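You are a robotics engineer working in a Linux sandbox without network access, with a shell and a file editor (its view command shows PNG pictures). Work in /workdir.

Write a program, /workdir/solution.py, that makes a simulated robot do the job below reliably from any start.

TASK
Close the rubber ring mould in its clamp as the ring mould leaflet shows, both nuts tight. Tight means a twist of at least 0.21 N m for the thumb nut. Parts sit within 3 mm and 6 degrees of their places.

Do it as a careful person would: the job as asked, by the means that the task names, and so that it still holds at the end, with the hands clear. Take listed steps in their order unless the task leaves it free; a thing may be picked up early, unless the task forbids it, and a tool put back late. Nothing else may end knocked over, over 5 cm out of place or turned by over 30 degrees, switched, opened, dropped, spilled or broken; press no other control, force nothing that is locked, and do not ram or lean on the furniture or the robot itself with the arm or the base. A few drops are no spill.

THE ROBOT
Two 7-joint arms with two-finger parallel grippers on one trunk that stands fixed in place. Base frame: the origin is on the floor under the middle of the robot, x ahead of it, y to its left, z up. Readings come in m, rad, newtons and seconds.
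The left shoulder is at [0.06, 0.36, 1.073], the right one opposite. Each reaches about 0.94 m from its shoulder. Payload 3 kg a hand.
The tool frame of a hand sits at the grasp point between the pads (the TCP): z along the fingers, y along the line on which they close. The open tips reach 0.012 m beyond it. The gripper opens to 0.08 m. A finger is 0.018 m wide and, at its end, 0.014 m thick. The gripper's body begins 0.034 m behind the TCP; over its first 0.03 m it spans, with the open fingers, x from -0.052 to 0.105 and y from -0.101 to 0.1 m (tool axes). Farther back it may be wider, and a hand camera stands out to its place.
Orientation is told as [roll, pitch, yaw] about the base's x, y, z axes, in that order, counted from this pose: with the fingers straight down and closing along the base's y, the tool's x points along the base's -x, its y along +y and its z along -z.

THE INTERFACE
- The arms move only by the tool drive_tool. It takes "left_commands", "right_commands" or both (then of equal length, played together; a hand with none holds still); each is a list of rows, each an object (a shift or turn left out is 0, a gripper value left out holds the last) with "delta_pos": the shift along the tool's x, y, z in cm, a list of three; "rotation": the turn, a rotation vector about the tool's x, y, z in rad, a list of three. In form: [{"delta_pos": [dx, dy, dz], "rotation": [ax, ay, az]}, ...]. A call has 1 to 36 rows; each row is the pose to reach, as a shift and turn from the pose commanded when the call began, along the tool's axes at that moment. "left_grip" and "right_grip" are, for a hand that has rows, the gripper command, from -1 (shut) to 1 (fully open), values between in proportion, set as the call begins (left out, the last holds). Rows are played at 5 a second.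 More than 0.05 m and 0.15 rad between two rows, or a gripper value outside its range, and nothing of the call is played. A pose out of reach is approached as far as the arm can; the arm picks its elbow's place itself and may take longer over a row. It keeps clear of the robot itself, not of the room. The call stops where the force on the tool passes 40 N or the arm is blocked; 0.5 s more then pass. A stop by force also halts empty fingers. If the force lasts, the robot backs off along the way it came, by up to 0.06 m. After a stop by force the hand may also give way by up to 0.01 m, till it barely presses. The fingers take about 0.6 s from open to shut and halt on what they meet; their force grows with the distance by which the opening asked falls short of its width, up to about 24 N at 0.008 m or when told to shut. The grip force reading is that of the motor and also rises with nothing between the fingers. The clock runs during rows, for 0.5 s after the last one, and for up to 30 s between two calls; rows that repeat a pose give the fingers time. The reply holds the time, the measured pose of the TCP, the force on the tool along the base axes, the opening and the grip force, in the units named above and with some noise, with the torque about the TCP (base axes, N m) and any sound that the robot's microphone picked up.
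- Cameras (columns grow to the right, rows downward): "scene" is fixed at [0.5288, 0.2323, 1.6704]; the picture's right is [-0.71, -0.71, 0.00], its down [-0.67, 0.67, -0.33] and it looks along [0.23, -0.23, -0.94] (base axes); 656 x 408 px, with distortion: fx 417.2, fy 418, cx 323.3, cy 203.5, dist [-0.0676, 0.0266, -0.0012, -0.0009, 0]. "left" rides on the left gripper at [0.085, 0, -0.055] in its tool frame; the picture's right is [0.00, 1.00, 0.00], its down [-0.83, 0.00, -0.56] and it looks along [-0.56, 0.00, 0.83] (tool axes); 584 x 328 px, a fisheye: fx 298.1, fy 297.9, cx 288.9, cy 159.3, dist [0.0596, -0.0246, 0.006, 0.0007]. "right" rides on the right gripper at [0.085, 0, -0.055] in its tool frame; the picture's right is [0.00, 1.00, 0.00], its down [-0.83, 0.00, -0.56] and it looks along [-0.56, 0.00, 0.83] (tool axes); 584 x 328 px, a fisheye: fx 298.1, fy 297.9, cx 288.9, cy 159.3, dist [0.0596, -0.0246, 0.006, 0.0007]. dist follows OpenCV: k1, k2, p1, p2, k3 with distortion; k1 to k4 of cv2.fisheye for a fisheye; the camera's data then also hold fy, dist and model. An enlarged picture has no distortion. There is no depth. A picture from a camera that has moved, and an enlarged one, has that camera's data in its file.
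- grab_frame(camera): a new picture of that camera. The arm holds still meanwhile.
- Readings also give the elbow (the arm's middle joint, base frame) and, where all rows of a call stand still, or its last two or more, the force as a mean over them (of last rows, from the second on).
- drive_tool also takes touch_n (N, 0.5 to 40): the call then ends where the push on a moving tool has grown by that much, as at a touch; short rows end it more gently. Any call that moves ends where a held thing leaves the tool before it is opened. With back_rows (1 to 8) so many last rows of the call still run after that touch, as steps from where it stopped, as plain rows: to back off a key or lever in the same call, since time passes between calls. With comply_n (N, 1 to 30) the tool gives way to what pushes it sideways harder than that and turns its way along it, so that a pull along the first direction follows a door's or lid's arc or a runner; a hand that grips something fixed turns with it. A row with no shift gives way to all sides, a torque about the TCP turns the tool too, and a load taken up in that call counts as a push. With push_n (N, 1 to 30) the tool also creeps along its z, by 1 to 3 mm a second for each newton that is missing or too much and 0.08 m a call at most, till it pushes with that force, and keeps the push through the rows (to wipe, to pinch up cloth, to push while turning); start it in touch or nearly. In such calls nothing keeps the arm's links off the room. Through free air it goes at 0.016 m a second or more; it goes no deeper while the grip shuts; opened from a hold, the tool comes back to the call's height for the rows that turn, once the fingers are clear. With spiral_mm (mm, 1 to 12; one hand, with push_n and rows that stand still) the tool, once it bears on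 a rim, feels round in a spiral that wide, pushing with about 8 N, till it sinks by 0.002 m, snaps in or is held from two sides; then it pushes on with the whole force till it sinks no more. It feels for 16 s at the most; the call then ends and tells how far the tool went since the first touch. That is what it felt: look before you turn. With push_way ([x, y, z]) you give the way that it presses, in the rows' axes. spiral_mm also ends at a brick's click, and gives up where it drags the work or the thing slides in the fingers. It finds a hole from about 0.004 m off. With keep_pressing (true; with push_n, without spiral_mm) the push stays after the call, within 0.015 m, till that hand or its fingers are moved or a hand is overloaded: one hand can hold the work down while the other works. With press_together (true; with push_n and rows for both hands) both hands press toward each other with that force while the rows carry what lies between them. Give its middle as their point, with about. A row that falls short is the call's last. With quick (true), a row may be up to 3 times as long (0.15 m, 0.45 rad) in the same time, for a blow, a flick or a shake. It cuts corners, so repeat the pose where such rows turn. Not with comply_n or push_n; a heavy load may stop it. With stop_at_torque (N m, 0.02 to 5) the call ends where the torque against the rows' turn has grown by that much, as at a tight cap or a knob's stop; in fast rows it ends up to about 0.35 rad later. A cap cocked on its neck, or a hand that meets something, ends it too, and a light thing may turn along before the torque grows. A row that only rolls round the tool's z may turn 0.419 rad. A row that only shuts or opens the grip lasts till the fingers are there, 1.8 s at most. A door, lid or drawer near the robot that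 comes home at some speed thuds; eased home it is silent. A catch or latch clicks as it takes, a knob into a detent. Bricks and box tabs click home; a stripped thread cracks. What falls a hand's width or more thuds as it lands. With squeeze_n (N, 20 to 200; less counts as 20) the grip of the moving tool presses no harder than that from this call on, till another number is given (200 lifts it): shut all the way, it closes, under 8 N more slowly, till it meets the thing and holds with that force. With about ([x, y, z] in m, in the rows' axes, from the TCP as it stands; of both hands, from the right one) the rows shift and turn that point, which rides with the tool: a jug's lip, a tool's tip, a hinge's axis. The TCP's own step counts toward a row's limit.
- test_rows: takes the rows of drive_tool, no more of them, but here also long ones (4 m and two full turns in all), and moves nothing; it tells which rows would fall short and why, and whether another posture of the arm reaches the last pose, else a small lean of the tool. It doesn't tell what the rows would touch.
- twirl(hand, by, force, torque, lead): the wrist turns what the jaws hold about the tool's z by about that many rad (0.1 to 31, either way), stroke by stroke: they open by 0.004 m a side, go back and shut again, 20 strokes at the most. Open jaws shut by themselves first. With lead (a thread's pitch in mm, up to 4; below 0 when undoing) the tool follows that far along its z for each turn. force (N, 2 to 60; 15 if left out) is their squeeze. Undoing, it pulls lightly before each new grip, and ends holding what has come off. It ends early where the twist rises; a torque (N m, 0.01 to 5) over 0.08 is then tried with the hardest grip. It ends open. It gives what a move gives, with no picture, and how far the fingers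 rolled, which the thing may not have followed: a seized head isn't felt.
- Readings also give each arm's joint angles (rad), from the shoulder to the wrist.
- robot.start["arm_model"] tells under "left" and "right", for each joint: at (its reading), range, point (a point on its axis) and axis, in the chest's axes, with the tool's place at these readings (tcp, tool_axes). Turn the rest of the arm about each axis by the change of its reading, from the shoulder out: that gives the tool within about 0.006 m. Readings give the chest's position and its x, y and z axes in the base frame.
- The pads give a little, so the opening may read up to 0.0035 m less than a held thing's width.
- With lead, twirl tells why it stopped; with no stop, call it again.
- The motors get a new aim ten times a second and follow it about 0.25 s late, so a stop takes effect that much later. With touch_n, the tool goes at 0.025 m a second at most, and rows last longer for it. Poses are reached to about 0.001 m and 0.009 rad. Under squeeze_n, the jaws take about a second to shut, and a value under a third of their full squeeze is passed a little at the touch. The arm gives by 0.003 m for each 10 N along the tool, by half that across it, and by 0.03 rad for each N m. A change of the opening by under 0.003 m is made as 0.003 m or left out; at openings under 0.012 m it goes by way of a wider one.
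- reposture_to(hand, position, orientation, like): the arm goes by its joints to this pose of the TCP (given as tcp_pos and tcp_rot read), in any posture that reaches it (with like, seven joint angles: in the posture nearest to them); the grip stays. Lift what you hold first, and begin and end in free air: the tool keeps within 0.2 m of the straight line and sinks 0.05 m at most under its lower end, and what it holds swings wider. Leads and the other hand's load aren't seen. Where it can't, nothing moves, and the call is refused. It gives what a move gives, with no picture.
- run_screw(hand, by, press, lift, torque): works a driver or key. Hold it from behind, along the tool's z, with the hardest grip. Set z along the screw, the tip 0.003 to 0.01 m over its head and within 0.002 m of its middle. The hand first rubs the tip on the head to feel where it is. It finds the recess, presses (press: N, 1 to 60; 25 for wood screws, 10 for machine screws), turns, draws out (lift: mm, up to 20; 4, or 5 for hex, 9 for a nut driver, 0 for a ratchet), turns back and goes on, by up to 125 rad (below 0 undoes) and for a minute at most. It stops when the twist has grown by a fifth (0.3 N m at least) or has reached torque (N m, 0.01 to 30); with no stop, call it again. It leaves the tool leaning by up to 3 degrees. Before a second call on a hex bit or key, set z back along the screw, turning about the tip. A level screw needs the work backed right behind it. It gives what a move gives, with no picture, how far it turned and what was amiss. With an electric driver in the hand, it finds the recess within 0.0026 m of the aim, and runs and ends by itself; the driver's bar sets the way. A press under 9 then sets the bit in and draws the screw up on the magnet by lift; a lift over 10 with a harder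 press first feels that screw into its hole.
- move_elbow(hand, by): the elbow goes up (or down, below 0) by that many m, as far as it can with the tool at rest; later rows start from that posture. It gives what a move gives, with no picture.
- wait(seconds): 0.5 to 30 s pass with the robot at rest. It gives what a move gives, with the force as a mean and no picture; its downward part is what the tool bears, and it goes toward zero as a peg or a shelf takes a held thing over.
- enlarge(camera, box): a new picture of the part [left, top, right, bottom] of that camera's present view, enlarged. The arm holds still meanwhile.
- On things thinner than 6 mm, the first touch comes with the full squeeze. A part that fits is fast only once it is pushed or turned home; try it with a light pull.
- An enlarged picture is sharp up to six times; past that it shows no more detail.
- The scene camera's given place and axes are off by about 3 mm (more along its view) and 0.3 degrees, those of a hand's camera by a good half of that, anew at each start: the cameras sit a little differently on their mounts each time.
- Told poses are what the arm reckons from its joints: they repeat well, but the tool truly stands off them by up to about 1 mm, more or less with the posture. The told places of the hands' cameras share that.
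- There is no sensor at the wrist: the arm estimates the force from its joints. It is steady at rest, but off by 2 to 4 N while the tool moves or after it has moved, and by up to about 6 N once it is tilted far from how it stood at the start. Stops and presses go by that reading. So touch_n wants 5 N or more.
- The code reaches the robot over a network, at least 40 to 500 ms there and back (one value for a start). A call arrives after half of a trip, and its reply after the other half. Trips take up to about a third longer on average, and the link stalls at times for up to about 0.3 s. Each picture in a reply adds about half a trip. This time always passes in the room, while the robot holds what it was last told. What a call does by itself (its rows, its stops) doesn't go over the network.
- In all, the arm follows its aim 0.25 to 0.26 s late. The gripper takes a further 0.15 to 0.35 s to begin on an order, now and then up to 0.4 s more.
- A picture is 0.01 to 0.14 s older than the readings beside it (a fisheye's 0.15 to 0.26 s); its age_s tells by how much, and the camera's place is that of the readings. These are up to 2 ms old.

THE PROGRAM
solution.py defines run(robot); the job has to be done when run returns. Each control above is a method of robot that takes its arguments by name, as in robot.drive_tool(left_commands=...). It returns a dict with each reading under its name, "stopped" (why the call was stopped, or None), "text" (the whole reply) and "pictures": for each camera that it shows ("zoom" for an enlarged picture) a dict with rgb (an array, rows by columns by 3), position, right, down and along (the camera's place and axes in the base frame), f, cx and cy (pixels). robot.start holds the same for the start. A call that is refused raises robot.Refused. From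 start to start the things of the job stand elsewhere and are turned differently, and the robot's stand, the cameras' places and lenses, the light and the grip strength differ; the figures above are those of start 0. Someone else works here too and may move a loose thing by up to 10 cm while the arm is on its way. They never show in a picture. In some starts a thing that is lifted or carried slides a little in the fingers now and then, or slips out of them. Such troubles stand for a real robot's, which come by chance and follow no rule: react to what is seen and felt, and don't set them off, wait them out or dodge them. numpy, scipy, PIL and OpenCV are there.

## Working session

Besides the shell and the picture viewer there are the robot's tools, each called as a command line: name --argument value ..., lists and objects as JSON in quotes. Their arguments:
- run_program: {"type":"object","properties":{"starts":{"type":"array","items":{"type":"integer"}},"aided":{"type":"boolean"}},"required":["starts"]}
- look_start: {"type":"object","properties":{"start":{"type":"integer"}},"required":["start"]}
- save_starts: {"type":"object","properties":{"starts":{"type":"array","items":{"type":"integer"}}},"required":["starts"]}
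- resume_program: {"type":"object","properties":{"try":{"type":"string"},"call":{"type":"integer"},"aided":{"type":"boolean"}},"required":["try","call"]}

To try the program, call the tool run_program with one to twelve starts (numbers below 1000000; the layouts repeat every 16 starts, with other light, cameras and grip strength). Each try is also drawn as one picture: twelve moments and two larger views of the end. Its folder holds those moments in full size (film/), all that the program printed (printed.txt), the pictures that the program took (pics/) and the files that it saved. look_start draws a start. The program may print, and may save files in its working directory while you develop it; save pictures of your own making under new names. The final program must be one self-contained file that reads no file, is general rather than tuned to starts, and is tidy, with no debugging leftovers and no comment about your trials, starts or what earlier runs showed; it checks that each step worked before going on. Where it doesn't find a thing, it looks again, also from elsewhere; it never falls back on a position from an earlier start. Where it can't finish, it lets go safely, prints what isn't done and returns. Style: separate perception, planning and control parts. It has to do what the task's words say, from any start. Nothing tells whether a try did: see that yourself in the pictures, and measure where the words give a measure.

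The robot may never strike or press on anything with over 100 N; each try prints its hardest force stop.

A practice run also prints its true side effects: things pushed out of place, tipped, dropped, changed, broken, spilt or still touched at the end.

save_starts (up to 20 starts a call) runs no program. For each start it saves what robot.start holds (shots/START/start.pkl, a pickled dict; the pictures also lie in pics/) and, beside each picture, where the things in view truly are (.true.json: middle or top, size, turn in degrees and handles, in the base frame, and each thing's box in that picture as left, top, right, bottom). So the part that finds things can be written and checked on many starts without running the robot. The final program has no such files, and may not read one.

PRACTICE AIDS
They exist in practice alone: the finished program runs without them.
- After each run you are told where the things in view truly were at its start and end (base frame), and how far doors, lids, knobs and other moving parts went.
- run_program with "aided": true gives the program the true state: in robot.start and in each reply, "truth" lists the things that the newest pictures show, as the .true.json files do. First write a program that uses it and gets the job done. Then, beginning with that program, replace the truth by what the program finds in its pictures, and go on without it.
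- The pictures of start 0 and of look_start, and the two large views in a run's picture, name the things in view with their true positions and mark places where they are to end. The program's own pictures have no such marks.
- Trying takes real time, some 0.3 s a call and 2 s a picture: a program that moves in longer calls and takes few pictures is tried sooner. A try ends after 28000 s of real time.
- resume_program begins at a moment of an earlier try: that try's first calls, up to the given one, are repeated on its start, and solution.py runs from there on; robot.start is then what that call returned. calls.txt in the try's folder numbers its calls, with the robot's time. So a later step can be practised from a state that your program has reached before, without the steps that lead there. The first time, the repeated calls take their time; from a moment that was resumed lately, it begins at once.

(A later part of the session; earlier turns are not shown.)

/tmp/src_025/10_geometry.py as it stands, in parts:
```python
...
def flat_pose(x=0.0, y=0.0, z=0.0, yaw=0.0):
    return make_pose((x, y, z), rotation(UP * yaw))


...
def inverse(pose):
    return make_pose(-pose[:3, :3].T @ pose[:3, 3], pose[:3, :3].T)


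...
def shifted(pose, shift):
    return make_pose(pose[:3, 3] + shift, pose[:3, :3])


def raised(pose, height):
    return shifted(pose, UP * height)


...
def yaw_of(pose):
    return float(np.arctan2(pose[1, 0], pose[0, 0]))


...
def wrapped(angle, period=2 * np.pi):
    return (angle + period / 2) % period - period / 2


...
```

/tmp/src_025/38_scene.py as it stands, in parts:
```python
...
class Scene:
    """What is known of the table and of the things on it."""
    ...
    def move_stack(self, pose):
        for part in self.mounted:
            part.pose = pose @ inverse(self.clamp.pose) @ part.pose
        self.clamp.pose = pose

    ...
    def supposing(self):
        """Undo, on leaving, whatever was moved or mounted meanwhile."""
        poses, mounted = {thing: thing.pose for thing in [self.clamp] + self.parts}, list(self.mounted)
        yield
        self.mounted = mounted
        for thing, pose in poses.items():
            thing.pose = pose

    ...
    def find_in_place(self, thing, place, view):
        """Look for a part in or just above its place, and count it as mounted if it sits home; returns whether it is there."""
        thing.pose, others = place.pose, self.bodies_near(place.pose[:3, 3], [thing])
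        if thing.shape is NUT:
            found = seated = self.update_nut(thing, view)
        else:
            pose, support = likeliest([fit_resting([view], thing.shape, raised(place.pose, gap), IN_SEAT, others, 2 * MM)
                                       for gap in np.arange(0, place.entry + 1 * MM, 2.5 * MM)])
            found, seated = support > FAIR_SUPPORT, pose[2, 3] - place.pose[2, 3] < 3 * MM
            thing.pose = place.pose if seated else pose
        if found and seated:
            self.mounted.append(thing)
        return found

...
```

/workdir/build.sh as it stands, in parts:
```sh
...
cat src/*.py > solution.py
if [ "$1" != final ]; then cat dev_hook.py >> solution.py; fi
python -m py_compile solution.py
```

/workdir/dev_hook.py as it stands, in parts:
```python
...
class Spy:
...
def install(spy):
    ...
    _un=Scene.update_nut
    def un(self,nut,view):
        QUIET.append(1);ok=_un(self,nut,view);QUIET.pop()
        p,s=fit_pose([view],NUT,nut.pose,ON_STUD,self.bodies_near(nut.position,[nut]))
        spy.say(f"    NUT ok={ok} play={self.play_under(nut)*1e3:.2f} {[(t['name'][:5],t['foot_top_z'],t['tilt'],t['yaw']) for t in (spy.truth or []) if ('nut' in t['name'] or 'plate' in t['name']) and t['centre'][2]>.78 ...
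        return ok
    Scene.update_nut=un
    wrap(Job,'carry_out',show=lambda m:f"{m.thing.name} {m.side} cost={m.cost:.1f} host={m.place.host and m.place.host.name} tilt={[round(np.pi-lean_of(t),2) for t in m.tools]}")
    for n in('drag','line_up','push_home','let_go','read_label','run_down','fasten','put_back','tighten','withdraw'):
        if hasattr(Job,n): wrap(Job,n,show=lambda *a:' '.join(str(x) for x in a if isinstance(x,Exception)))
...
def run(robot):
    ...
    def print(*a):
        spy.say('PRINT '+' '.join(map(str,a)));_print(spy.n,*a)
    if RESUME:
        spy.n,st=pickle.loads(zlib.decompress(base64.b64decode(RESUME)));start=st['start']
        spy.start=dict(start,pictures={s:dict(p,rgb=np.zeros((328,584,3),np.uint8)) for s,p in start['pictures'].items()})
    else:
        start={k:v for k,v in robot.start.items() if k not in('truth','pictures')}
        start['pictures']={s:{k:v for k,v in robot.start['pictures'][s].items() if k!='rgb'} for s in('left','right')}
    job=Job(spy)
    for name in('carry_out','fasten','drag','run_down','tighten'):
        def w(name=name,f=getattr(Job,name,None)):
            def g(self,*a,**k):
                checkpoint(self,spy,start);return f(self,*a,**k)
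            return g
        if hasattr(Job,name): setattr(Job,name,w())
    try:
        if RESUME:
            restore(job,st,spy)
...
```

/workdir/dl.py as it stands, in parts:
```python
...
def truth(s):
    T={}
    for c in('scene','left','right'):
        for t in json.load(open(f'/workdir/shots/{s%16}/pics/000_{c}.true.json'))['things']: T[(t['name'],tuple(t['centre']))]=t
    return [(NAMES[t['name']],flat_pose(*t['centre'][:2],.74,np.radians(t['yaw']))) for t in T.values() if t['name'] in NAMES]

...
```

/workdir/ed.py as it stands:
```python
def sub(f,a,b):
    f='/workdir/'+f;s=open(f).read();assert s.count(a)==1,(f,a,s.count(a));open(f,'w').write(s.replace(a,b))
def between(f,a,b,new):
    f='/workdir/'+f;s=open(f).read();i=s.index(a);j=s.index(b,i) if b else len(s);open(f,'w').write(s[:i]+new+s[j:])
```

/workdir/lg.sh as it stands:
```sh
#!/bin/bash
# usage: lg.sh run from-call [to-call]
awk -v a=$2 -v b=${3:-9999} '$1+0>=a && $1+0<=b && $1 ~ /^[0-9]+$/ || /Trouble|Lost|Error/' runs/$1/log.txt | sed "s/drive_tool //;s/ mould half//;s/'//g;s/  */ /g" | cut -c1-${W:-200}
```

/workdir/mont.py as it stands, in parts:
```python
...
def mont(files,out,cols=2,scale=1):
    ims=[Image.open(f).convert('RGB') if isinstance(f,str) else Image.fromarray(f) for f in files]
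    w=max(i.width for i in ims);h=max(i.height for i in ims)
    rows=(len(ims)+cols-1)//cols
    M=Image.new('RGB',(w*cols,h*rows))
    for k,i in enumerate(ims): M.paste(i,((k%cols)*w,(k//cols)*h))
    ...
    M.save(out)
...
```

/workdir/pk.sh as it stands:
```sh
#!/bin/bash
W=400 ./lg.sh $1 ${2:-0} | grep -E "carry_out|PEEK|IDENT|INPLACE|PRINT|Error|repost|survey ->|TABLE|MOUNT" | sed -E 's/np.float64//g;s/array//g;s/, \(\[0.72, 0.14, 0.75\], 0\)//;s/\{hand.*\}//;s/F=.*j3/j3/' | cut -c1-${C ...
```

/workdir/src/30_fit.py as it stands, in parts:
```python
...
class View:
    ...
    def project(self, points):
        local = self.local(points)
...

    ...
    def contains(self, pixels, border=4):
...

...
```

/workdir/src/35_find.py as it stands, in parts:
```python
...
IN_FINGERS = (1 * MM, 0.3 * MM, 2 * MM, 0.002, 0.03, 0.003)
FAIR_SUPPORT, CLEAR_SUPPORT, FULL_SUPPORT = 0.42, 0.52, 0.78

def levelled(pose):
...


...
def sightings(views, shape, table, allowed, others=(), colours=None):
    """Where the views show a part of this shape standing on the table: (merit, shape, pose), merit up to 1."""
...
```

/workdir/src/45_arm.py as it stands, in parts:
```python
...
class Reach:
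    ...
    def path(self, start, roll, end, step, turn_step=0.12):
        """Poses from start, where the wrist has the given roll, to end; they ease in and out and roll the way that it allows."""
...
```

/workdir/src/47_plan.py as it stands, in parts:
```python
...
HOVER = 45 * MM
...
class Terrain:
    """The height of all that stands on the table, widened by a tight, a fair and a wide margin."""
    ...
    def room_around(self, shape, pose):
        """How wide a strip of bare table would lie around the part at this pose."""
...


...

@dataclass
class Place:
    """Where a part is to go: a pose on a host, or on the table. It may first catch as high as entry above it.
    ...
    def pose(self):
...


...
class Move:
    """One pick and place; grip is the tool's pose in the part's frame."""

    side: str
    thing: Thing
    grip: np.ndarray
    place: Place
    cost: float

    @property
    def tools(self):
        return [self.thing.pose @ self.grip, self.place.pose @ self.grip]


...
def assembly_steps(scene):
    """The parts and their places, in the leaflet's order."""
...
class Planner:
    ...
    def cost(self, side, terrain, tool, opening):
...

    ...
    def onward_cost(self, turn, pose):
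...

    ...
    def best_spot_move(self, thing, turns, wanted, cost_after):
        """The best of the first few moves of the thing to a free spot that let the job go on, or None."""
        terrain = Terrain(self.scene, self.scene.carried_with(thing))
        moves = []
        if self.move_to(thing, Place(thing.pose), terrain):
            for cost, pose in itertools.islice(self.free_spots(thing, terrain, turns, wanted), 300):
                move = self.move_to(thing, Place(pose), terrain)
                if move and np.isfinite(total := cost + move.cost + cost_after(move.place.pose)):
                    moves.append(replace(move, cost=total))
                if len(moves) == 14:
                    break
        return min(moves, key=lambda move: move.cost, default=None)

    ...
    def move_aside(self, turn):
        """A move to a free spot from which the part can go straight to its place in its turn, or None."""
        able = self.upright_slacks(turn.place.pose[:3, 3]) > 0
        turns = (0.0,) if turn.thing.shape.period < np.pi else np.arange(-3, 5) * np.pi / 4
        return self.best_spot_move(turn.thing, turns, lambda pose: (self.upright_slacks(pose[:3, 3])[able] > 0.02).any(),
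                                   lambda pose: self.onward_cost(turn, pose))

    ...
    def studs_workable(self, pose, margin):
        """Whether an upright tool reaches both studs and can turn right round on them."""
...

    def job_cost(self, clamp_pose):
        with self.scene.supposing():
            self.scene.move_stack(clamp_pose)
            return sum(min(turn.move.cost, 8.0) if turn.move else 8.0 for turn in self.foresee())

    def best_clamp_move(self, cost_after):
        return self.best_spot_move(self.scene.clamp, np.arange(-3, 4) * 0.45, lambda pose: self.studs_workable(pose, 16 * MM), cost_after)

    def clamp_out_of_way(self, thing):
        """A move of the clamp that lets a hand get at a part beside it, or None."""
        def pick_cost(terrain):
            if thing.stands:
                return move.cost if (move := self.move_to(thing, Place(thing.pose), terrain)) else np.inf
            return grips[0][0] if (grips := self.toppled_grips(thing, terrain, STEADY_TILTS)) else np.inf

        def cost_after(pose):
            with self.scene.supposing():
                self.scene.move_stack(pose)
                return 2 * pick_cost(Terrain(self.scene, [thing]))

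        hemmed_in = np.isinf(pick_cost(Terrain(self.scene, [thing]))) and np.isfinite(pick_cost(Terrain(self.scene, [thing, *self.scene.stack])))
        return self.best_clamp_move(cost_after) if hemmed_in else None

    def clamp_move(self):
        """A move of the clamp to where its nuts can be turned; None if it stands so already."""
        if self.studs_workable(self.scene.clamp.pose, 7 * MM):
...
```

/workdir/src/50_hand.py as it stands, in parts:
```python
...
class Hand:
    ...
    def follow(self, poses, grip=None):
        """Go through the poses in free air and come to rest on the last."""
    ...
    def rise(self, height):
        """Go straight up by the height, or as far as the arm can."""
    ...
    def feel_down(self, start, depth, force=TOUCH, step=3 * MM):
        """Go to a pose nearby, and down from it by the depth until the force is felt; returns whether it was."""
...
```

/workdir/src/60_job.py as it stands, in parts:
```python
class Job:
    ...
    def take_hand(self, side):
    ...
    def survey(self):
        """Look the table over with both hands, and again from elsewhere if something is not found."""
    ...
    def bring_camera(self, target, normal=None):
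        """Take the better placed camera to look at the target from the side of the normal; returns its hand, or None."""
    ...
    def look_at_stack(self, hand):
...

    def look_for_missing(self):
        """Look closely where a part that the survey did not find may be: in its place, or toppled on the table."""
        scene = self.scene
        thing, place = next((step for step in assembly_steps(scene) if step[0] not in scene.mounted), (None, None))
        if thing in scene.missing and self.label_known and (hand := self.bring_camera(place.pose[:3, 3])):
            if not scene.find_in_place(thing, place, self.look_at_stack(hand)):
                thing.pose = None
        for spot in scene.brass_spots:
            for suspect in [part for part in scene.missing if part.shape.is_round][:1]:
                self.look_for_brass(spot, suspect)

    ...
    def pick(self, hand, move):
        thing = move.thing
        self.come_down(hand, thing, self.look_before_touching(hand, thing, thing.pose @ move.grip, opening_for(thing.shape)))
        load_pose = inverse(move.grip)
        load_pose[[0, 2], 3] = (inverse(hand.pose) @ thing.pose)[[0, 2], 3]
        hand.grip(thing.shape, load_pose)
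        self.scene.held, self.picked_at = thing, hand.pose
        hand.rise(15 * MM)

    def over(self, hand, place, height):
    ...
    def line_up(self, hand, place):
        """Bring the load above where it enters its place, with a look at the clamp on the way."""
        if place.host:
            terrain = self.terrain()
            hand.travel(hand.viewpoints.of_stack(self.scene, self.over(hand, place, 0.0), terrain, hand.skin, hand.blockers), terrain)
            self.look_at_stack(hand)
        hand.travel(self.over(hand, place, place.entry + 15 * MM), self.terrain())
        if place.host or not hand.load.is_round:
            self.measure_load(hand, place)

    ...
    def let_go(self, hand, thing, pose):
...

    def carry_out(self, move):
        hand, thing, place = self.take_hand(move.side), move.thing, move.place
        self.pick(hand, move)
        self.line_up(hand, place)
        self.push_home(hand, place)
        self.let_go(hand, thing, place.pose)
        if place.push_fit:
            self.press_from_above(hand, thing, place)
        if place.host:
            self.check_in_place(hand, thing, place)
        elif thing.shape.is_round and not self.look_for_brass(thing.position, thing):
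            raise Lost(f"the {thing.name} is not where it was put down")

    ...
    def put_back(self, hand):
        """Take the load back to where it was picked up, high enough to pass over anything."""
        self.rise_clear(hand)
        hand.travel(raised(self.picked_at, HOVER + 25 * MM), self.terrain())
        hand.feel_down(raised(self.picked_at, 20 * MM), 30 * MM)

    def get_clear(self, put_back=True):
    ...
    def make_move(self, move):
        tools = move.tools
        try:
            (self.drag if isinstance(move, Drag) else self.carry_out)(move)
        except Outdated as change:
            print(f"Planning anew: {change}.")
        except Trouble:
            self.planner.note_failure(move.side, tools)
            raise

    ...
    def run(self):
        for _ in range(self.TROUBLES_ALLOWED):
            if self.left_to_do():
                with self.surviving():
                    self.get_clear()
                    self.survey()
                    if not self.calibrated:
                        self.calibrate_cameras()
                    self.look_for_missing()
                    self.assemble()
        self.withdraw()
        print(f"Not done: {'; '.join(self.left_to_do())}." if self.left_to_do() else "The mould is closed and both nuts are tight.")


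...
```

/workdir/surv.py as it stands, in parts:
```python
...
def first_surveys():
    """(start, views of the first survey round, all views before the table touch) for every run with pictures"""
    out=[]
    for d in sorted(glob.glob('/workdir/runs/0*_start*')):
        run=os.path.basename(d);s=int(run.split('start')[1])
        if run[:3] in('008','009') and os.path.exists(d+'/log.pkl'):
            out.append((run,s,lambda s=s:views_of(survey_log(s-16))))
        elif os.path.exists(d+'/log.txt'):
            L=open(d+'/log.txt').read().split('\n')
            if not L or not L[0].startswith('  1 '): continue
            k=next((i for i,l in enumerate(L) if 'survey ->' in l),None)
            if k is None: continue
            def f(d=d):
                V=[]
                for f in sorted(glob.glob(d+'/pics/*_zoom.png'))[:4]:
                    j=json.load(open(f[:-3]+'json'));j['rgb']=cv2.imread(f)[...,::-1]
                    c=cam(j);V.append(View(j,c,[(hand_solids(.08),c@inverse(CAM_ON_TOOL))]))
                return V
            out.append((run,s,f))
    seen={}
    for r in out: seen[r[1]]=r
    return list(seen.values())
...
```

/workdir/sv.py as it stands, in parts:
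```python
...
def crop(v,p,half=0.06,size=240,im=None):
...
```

```bash
cd /workdir; cat > /tmp/ed2.py <<'E'
import sys; sys.path.insert(0,'/workdir')
from ed import *
P='src/47_plan.py';J='src/60_job.py'
sub(P,'''    """One pick and place; grip is the tool's pose in the part's frame."""
''','''    """One pick and place, or a slide along the table; grip is the tool's pose in the part's frame."""
''')
sub(P,'''    place: Place
    cost: float

    @property
    def tools(self):
        return [self.thing.pose''','''    place: Place
    cost: float
    slides: bool = False

    @property
    def tools(self):
        return [self.thing.pose''')
sub(P,'''@dataclass
class Place:''','''def sweep(start, end):
    """Flat poses, in small steps, along which a thing slides from start to end."""
    shift, turn = end[:3, 3] - start[:3, 3], wrapped(yaw_of(end) - yaw_of(start))
    count = int(max(np.linalg.norm(shift) / (4 * MM), abs(turn) / 0.05)) + 1
    return [shifted(start, share * shift) @ flat_pose(yaw=share * turn) for share in np.linspace(0, 1, count + 1)[1:]]


@dataclass
class Place:''')
sub(P,'cost_after(move.place.pose)):','cost_after(move)):')
sub(P,'lambda pose: self.onward_cost(turn, pose))','lambda move: self.onward_cost(turn, move.place.pose))')
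sub(P,'''    def job_cost(self, clamp_pose):
        with self.scene.supposing():
            self.scene.move_stack(clamp_pose)
''','''    def job_cost(self, clamp_move):
        with self.scene.supposing():
            self.scene.move_stack(clamp_move.place.pose)
''')
between(P,'    def best_clamp_move(self','    def clamp_out_of_way','''    def best_clamp_move(self, cost_after):
        """The clamp is heavy for the fingers: it is slid if there is a free way, and only otherwise lifted."""
        clamp, terrain = self.scene.clamp, Terrain(self.scene, self.scene.stack)

        def has_free_way(end):
            return all(terrain.room_around(CLAMP, pose) > 3 * MM for pose in sweep(clamp.pose, end))

        def sliding_cost(move):
            tools = (pose @ move.grip for pose in sweep(clamp.pose, move.place.pose))
            free = has_free_way(move.place.pose) and all(np.isfinite(self.cost(move.side, terrain, tool, CLAMP.width)) for tool in tools)
            return cost_after(move) if free else np.inf

        turns = np.arange(-3, 4) * 0.45
        for margin in (16 * MM, 10 * MM):
            slide = self.best_spot_move(clamp, turns, lambda pose: self.studs_workable(pose, margin) and has_free_way(pose), sliding_cost)
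            if slide:
                return replace(slide, slides=True)
        return self.best_spot_move(clamp, turns, lambda pose: self.studs_workable(pose, 16 * MM), cost_after)

''')
sub(P,'''        def cost_after(pose):
            with self.scene.supposing():
                self.scene.move_stack(pose)
''','''        def cost_after(move):
            with self.scene.supposing():
                self.scene.move_stack(move.place.pose)
''')
sub(J,'''        self.scene.held, self.picked_at = thing, hand.pose
        hand.rise(15 * MM)
''','''        self.scene.held, self.picked_at = thing, hand.pose
''')
sub(J,'''        """Bring the load above where it enters its place, with a look at the clamp on the way."""
''','''        """Bring the load above where it enters its place, with a look at the clamp on the way."""
        hand.rise(15 * MM)
''')
sub(J,'''    def carry_out(self, move):
        hand, thing, place = self.take_hand(move.side), move.thing, move.place
        self.pick(hand, move)
''','''    def slide(self, move):
        hand, clamp = self.take_hand(move.side), move.thing
        self.pick(hand, move)
        grip = inverse(clamp.pose) @ hand.pose
        try:
            hand.follow([pose @ grip for pose in sweep(clamp.pose, move.place.pose)])
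        finally:
            self.let_go(hand, clamp, levelled(hand.pose @ inverse(grip)))
        hand.rise(35 * MM)
        self.look_at_stack(hand)

    def carry_out(self, move):
        hand, thing, place = self.take_hand(move.side), move.thing, move.place
        self.pick(hand, move)
''')
sub(J,"(self.drag if isinstance(move, Drag) else self.carry_out)(move)","(self.drag if isinstance(move, Drag) else self.slide if move.slides else self.carry_out)(move)")
sub(J,'''        hand.feel_down(raised(self.picked_at, 20 * MM), 30 * MM)
''','''        hand.feel_down(hand.pose, HOVER + 35 * MM)
''')
between(J,'    def look_for_missing(self):','        for spot in scene.brass_spots','''    def look_closer(self):
        """Look where the survey cannot tell: in the place of the next part, and at toppled brass on the table."""
        scene = self.scene
        thing, place = next((step for step in assembly_steps(scene) if step[0] not in scene.mounted), (None, None))
        if thing and self.label_known and (hand := self.bring_camera(place.pose[:3, 3])):
            sighted = thing.pose
            if not scene.find_in_place(thing, place, self.look_at_stack(hand)):
                thing.pose = sighted
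''')
sub(J,'self.look_for_missing()','self.look_closer()')
sub('src/38_scene.py','found, seated = support > FAIR_SUPPORT, pose','found, seated = support > PLAIN_SUPPORT, pose')
sub('src/35_find.py','FAIR_SUPPORT, CLEAR_SUPPORT, FULL_SUPPORT = 0.42, 0.52, 0.78','FAIR_SUPPORT, CLEAR_SUPPORT, PLAIN_SUPPORT, FULL_SUPPORT = 0.42, 0.52, 0.6, 0.78')
sub('dev_hook.py',"for n in('drag','line_up',","for n in('drag','slide','press_from_above','line_up',")
sub('dev_hook.py',"for name in('carry_out','fasten',","for name in('carry_out','slide','fasten',")
E
python /tmp/ed2.py; ./build.sh; cat /tmp/p.py; cat > /tmp/s.py <<'E'
import sys; sys.path.insert(0,'/workdir')
from surv import *
for run,s,f in first_surveys()[int(sys.argv[1])::int(sys.argv[2])]:
    T=truth(s);V=f();sc=Scene();m=sc.survey(V)
    e=[min(np.linalg.norm(b[:2,3]-t.pose[:2,3]) for a,b in T if a is t.shape)*1e3 if t.pose is not None else -1 for t in [sc.clamp]+sc.parts]
    if m or max(e)>5: print(s,[t.name for t in m],round(sc.table*1e3),np.round(e))
E
nproc; for i in 0 1 2 3; do python /tmp/s.py $i 4 & done; wait
```

```text
import sys; sys.path.insert(0,'/workdir')
from dl import *
def scene_of(s):
    T=truth(s);sc=Scene();_,sc.clutter,sc.bare=pickle.load(open(f'/tmp/sc{s}.pkl','rb'));sc.table=.74
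    for t in [sc.clamp]+sc.parts:
        k=[i for i,(a,b) in enumerate(T) if a is t.shape][0];t.pose=T.pop(k)[1]
    d=pickle.load(open(f'shots/{s}/start.pkl','rb'))
    return sc,Planner(sc,{k:Reach(d['arm_model'][k],np.array(d['chest position'])) for k in('left','right')})
def fmt(m):
    t=m.thing.pose@m.grip
    return f"{m.thing.name[:3]}:{m.side[0]}{'' if m.place.host else '>'+str((m.place.pose[:2,3]-m.thing.position[:2]).round(2))+str(round(wrapped(yaw_of(m.place.pose)-yaw_of(m.thing.pose)),1))}{'t%.2f'%(np.pi-lean_of(t)) if np.pi-lean_of(t)>.01 else ''} {m.cost:.1f}"
if __name__=='__main__':
  for s in range(int(sys.argv[1]),int(sys.argv[2])):
    sc,P=scene_of(s);t0=time.time();o=[]
    try:
        m=P.clamp_move()
        if m: o.append(fmt(m));sc.clamp.pose=m.place.pose
        while len(sc.mounted)<8 and len(o)<16:
            m=P.next_move()
            if isinstance(m,Drag): o.append(f'DRAG {m.thing.name} {m.side} {m.shift} t{np.pi-lean_of(m.start):.2f} {m.cost:.1f}');m.thing.pose=shifted(m.thing.pose,m.shift);continue
            o.append(fmt(m));m.thing.pose=m.place.pose
            if m.place.host: sc.mounted.append(m.thing)
    except Trouble as e: o.append(str(e))
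    print(s,' | '.join(o),round(time.time()-t0,1))
2
59 [] 742 [  2.   4.   3. 149.   3.   1.   4.   2.   2.]
32 [] 739 [1. 1. 2. 1. 2. 1. 4. 3. 5.]
43 ['slim core'] 744 [ 1.  1.  1. -1.  2.  1.  2.  0.  1.]
52 [] 744 [6. 4. 5. 6. 2. 3. 3. 3. 5.]
28 ['slim core'] 746 [ 2.  1.  1. -1.  2.  2.  2.  2.  3.]
```

```bash
cd /workdir; ./pk.sh 025_start59 | head -12 | cut -c1-110; cat > /tmp/s2.py <<'E'
import sys; sys.path.insert(0,'/workdir')
from surv import *
L=[]
for run,s,f in first_surveys():
  if s in(59,43,28):
    T=truth(s);V=f();sc=Scene();m=sc.survey(V)
    p=[b for a,b in T if a is SLIM][0][:3,3];print(s,p,sc.slim.pose is not None and sc.slim.position,[(round(x[0],2),x[2][:2,3]) for x in sightings(V,SLIM,sc.table,True)],sc.brass_spots)
    from sv import crop
    for q in [p]+([sc.slim.position] if sc.slim.pose is not None else []):
      for v in V:
        if v.contains(v.project(q)): L.append(crop(v,q+UP*.012,.04,200))
mont(L,'v/a.png',7,1)
E
python /tmp/s2.py
```

```text
 2 5 reposture_to l n=0  p=[ 380. 499.9 1073.4] j3=0.11 j7=-0.48 ez=1.38 | 
 11 20 survey -> []
 13 42 TABLE 741.2 -> 740.8
 24 68 MOUNT [-2. 2.2 1.1] [-0.8 -0.5 0.1] z=740.7 sup=1.00
 35 93 MOUNT [1.6 1. 2.8] [0.5 1. 0. ] z=740.8 sup=1.00
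 37 97 carry_out sprue bush right cost=0.9 host=None tilt=[0.0, 0.0]
 51 125 IDENT sprue bush True [(stout core, ([612.7, 208.2, 740.8]), 0, ), (slim core, ([570.4, 56.1, 740.8]),
 51 125 carry_out yellow left cost=2.8 host=clamp tilt=[0.0, 0.0]
 71 160 INPLACE yellow True mounted=True [((0.3), 1.0), ((0.3), 1.0), ((0.3), 1.0)]
 71 160 carry_out stout core left cost=0.0 host=yellow tilt=[0.0, 0.0]
 91 191 INPLACE stout core True mounted=True [((0.2), 0.88), ((0.2), 0.88), ((0.3), 0.88), ((2.8), 0.44)]
 91 191 carry_out slim core right cost=0.0 host=yellow tilt=[0.0, 0.0]
28 [ 0.62 -0.1   0.74] False [(np.float64(0.4), array([ 0.57, -0.17])), (np.float64(0.21), array([ 1.11, -0.1 ])), (np.float64(0.38), array([0.92, 0.02])), (np.float64(0.38), array([0.93, 0.05])), (np.float64(0.34), array([1.14, 0.12]))] [array([ 0.62, -0.1 ,  0.75]), array([0.73, 0.22, 0.75]), array([0.73, 0.19, 0.75])]
43 [0.57 0.06 0.74] False [(np.float64(0.31), array([ 0.51, -0.03])), (np.float64(0.43), array([1.14, 0.41])), (np.float64(0.48), array([ 1.12, -0.17])), (np.float64(0.44), array([1.14, 0.31]))] [array([0.57, 0.06, 0.74]), array([0.68, 0.31, 0.74]), array([0.73, 0.16, 0.74]), array([0.66, 0.31, 0.74])]
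59 [0.57 0.06 0.74] [0.7  0.12 0.74] [(np.float64(0.41), array([ 0.51, -0.03])), (np.float64(0.42), array([0.61, 0.21])), (np.float64(0.49), array([ 1.12, -0.17])), (np.float64(0.45), array([1.14, 0.32])), (np.float64(0.47), array([1.14, 0.42]))] [array([0.57, 0.06, 0.74]), array([0.68, 0.32, 0.74])]
```

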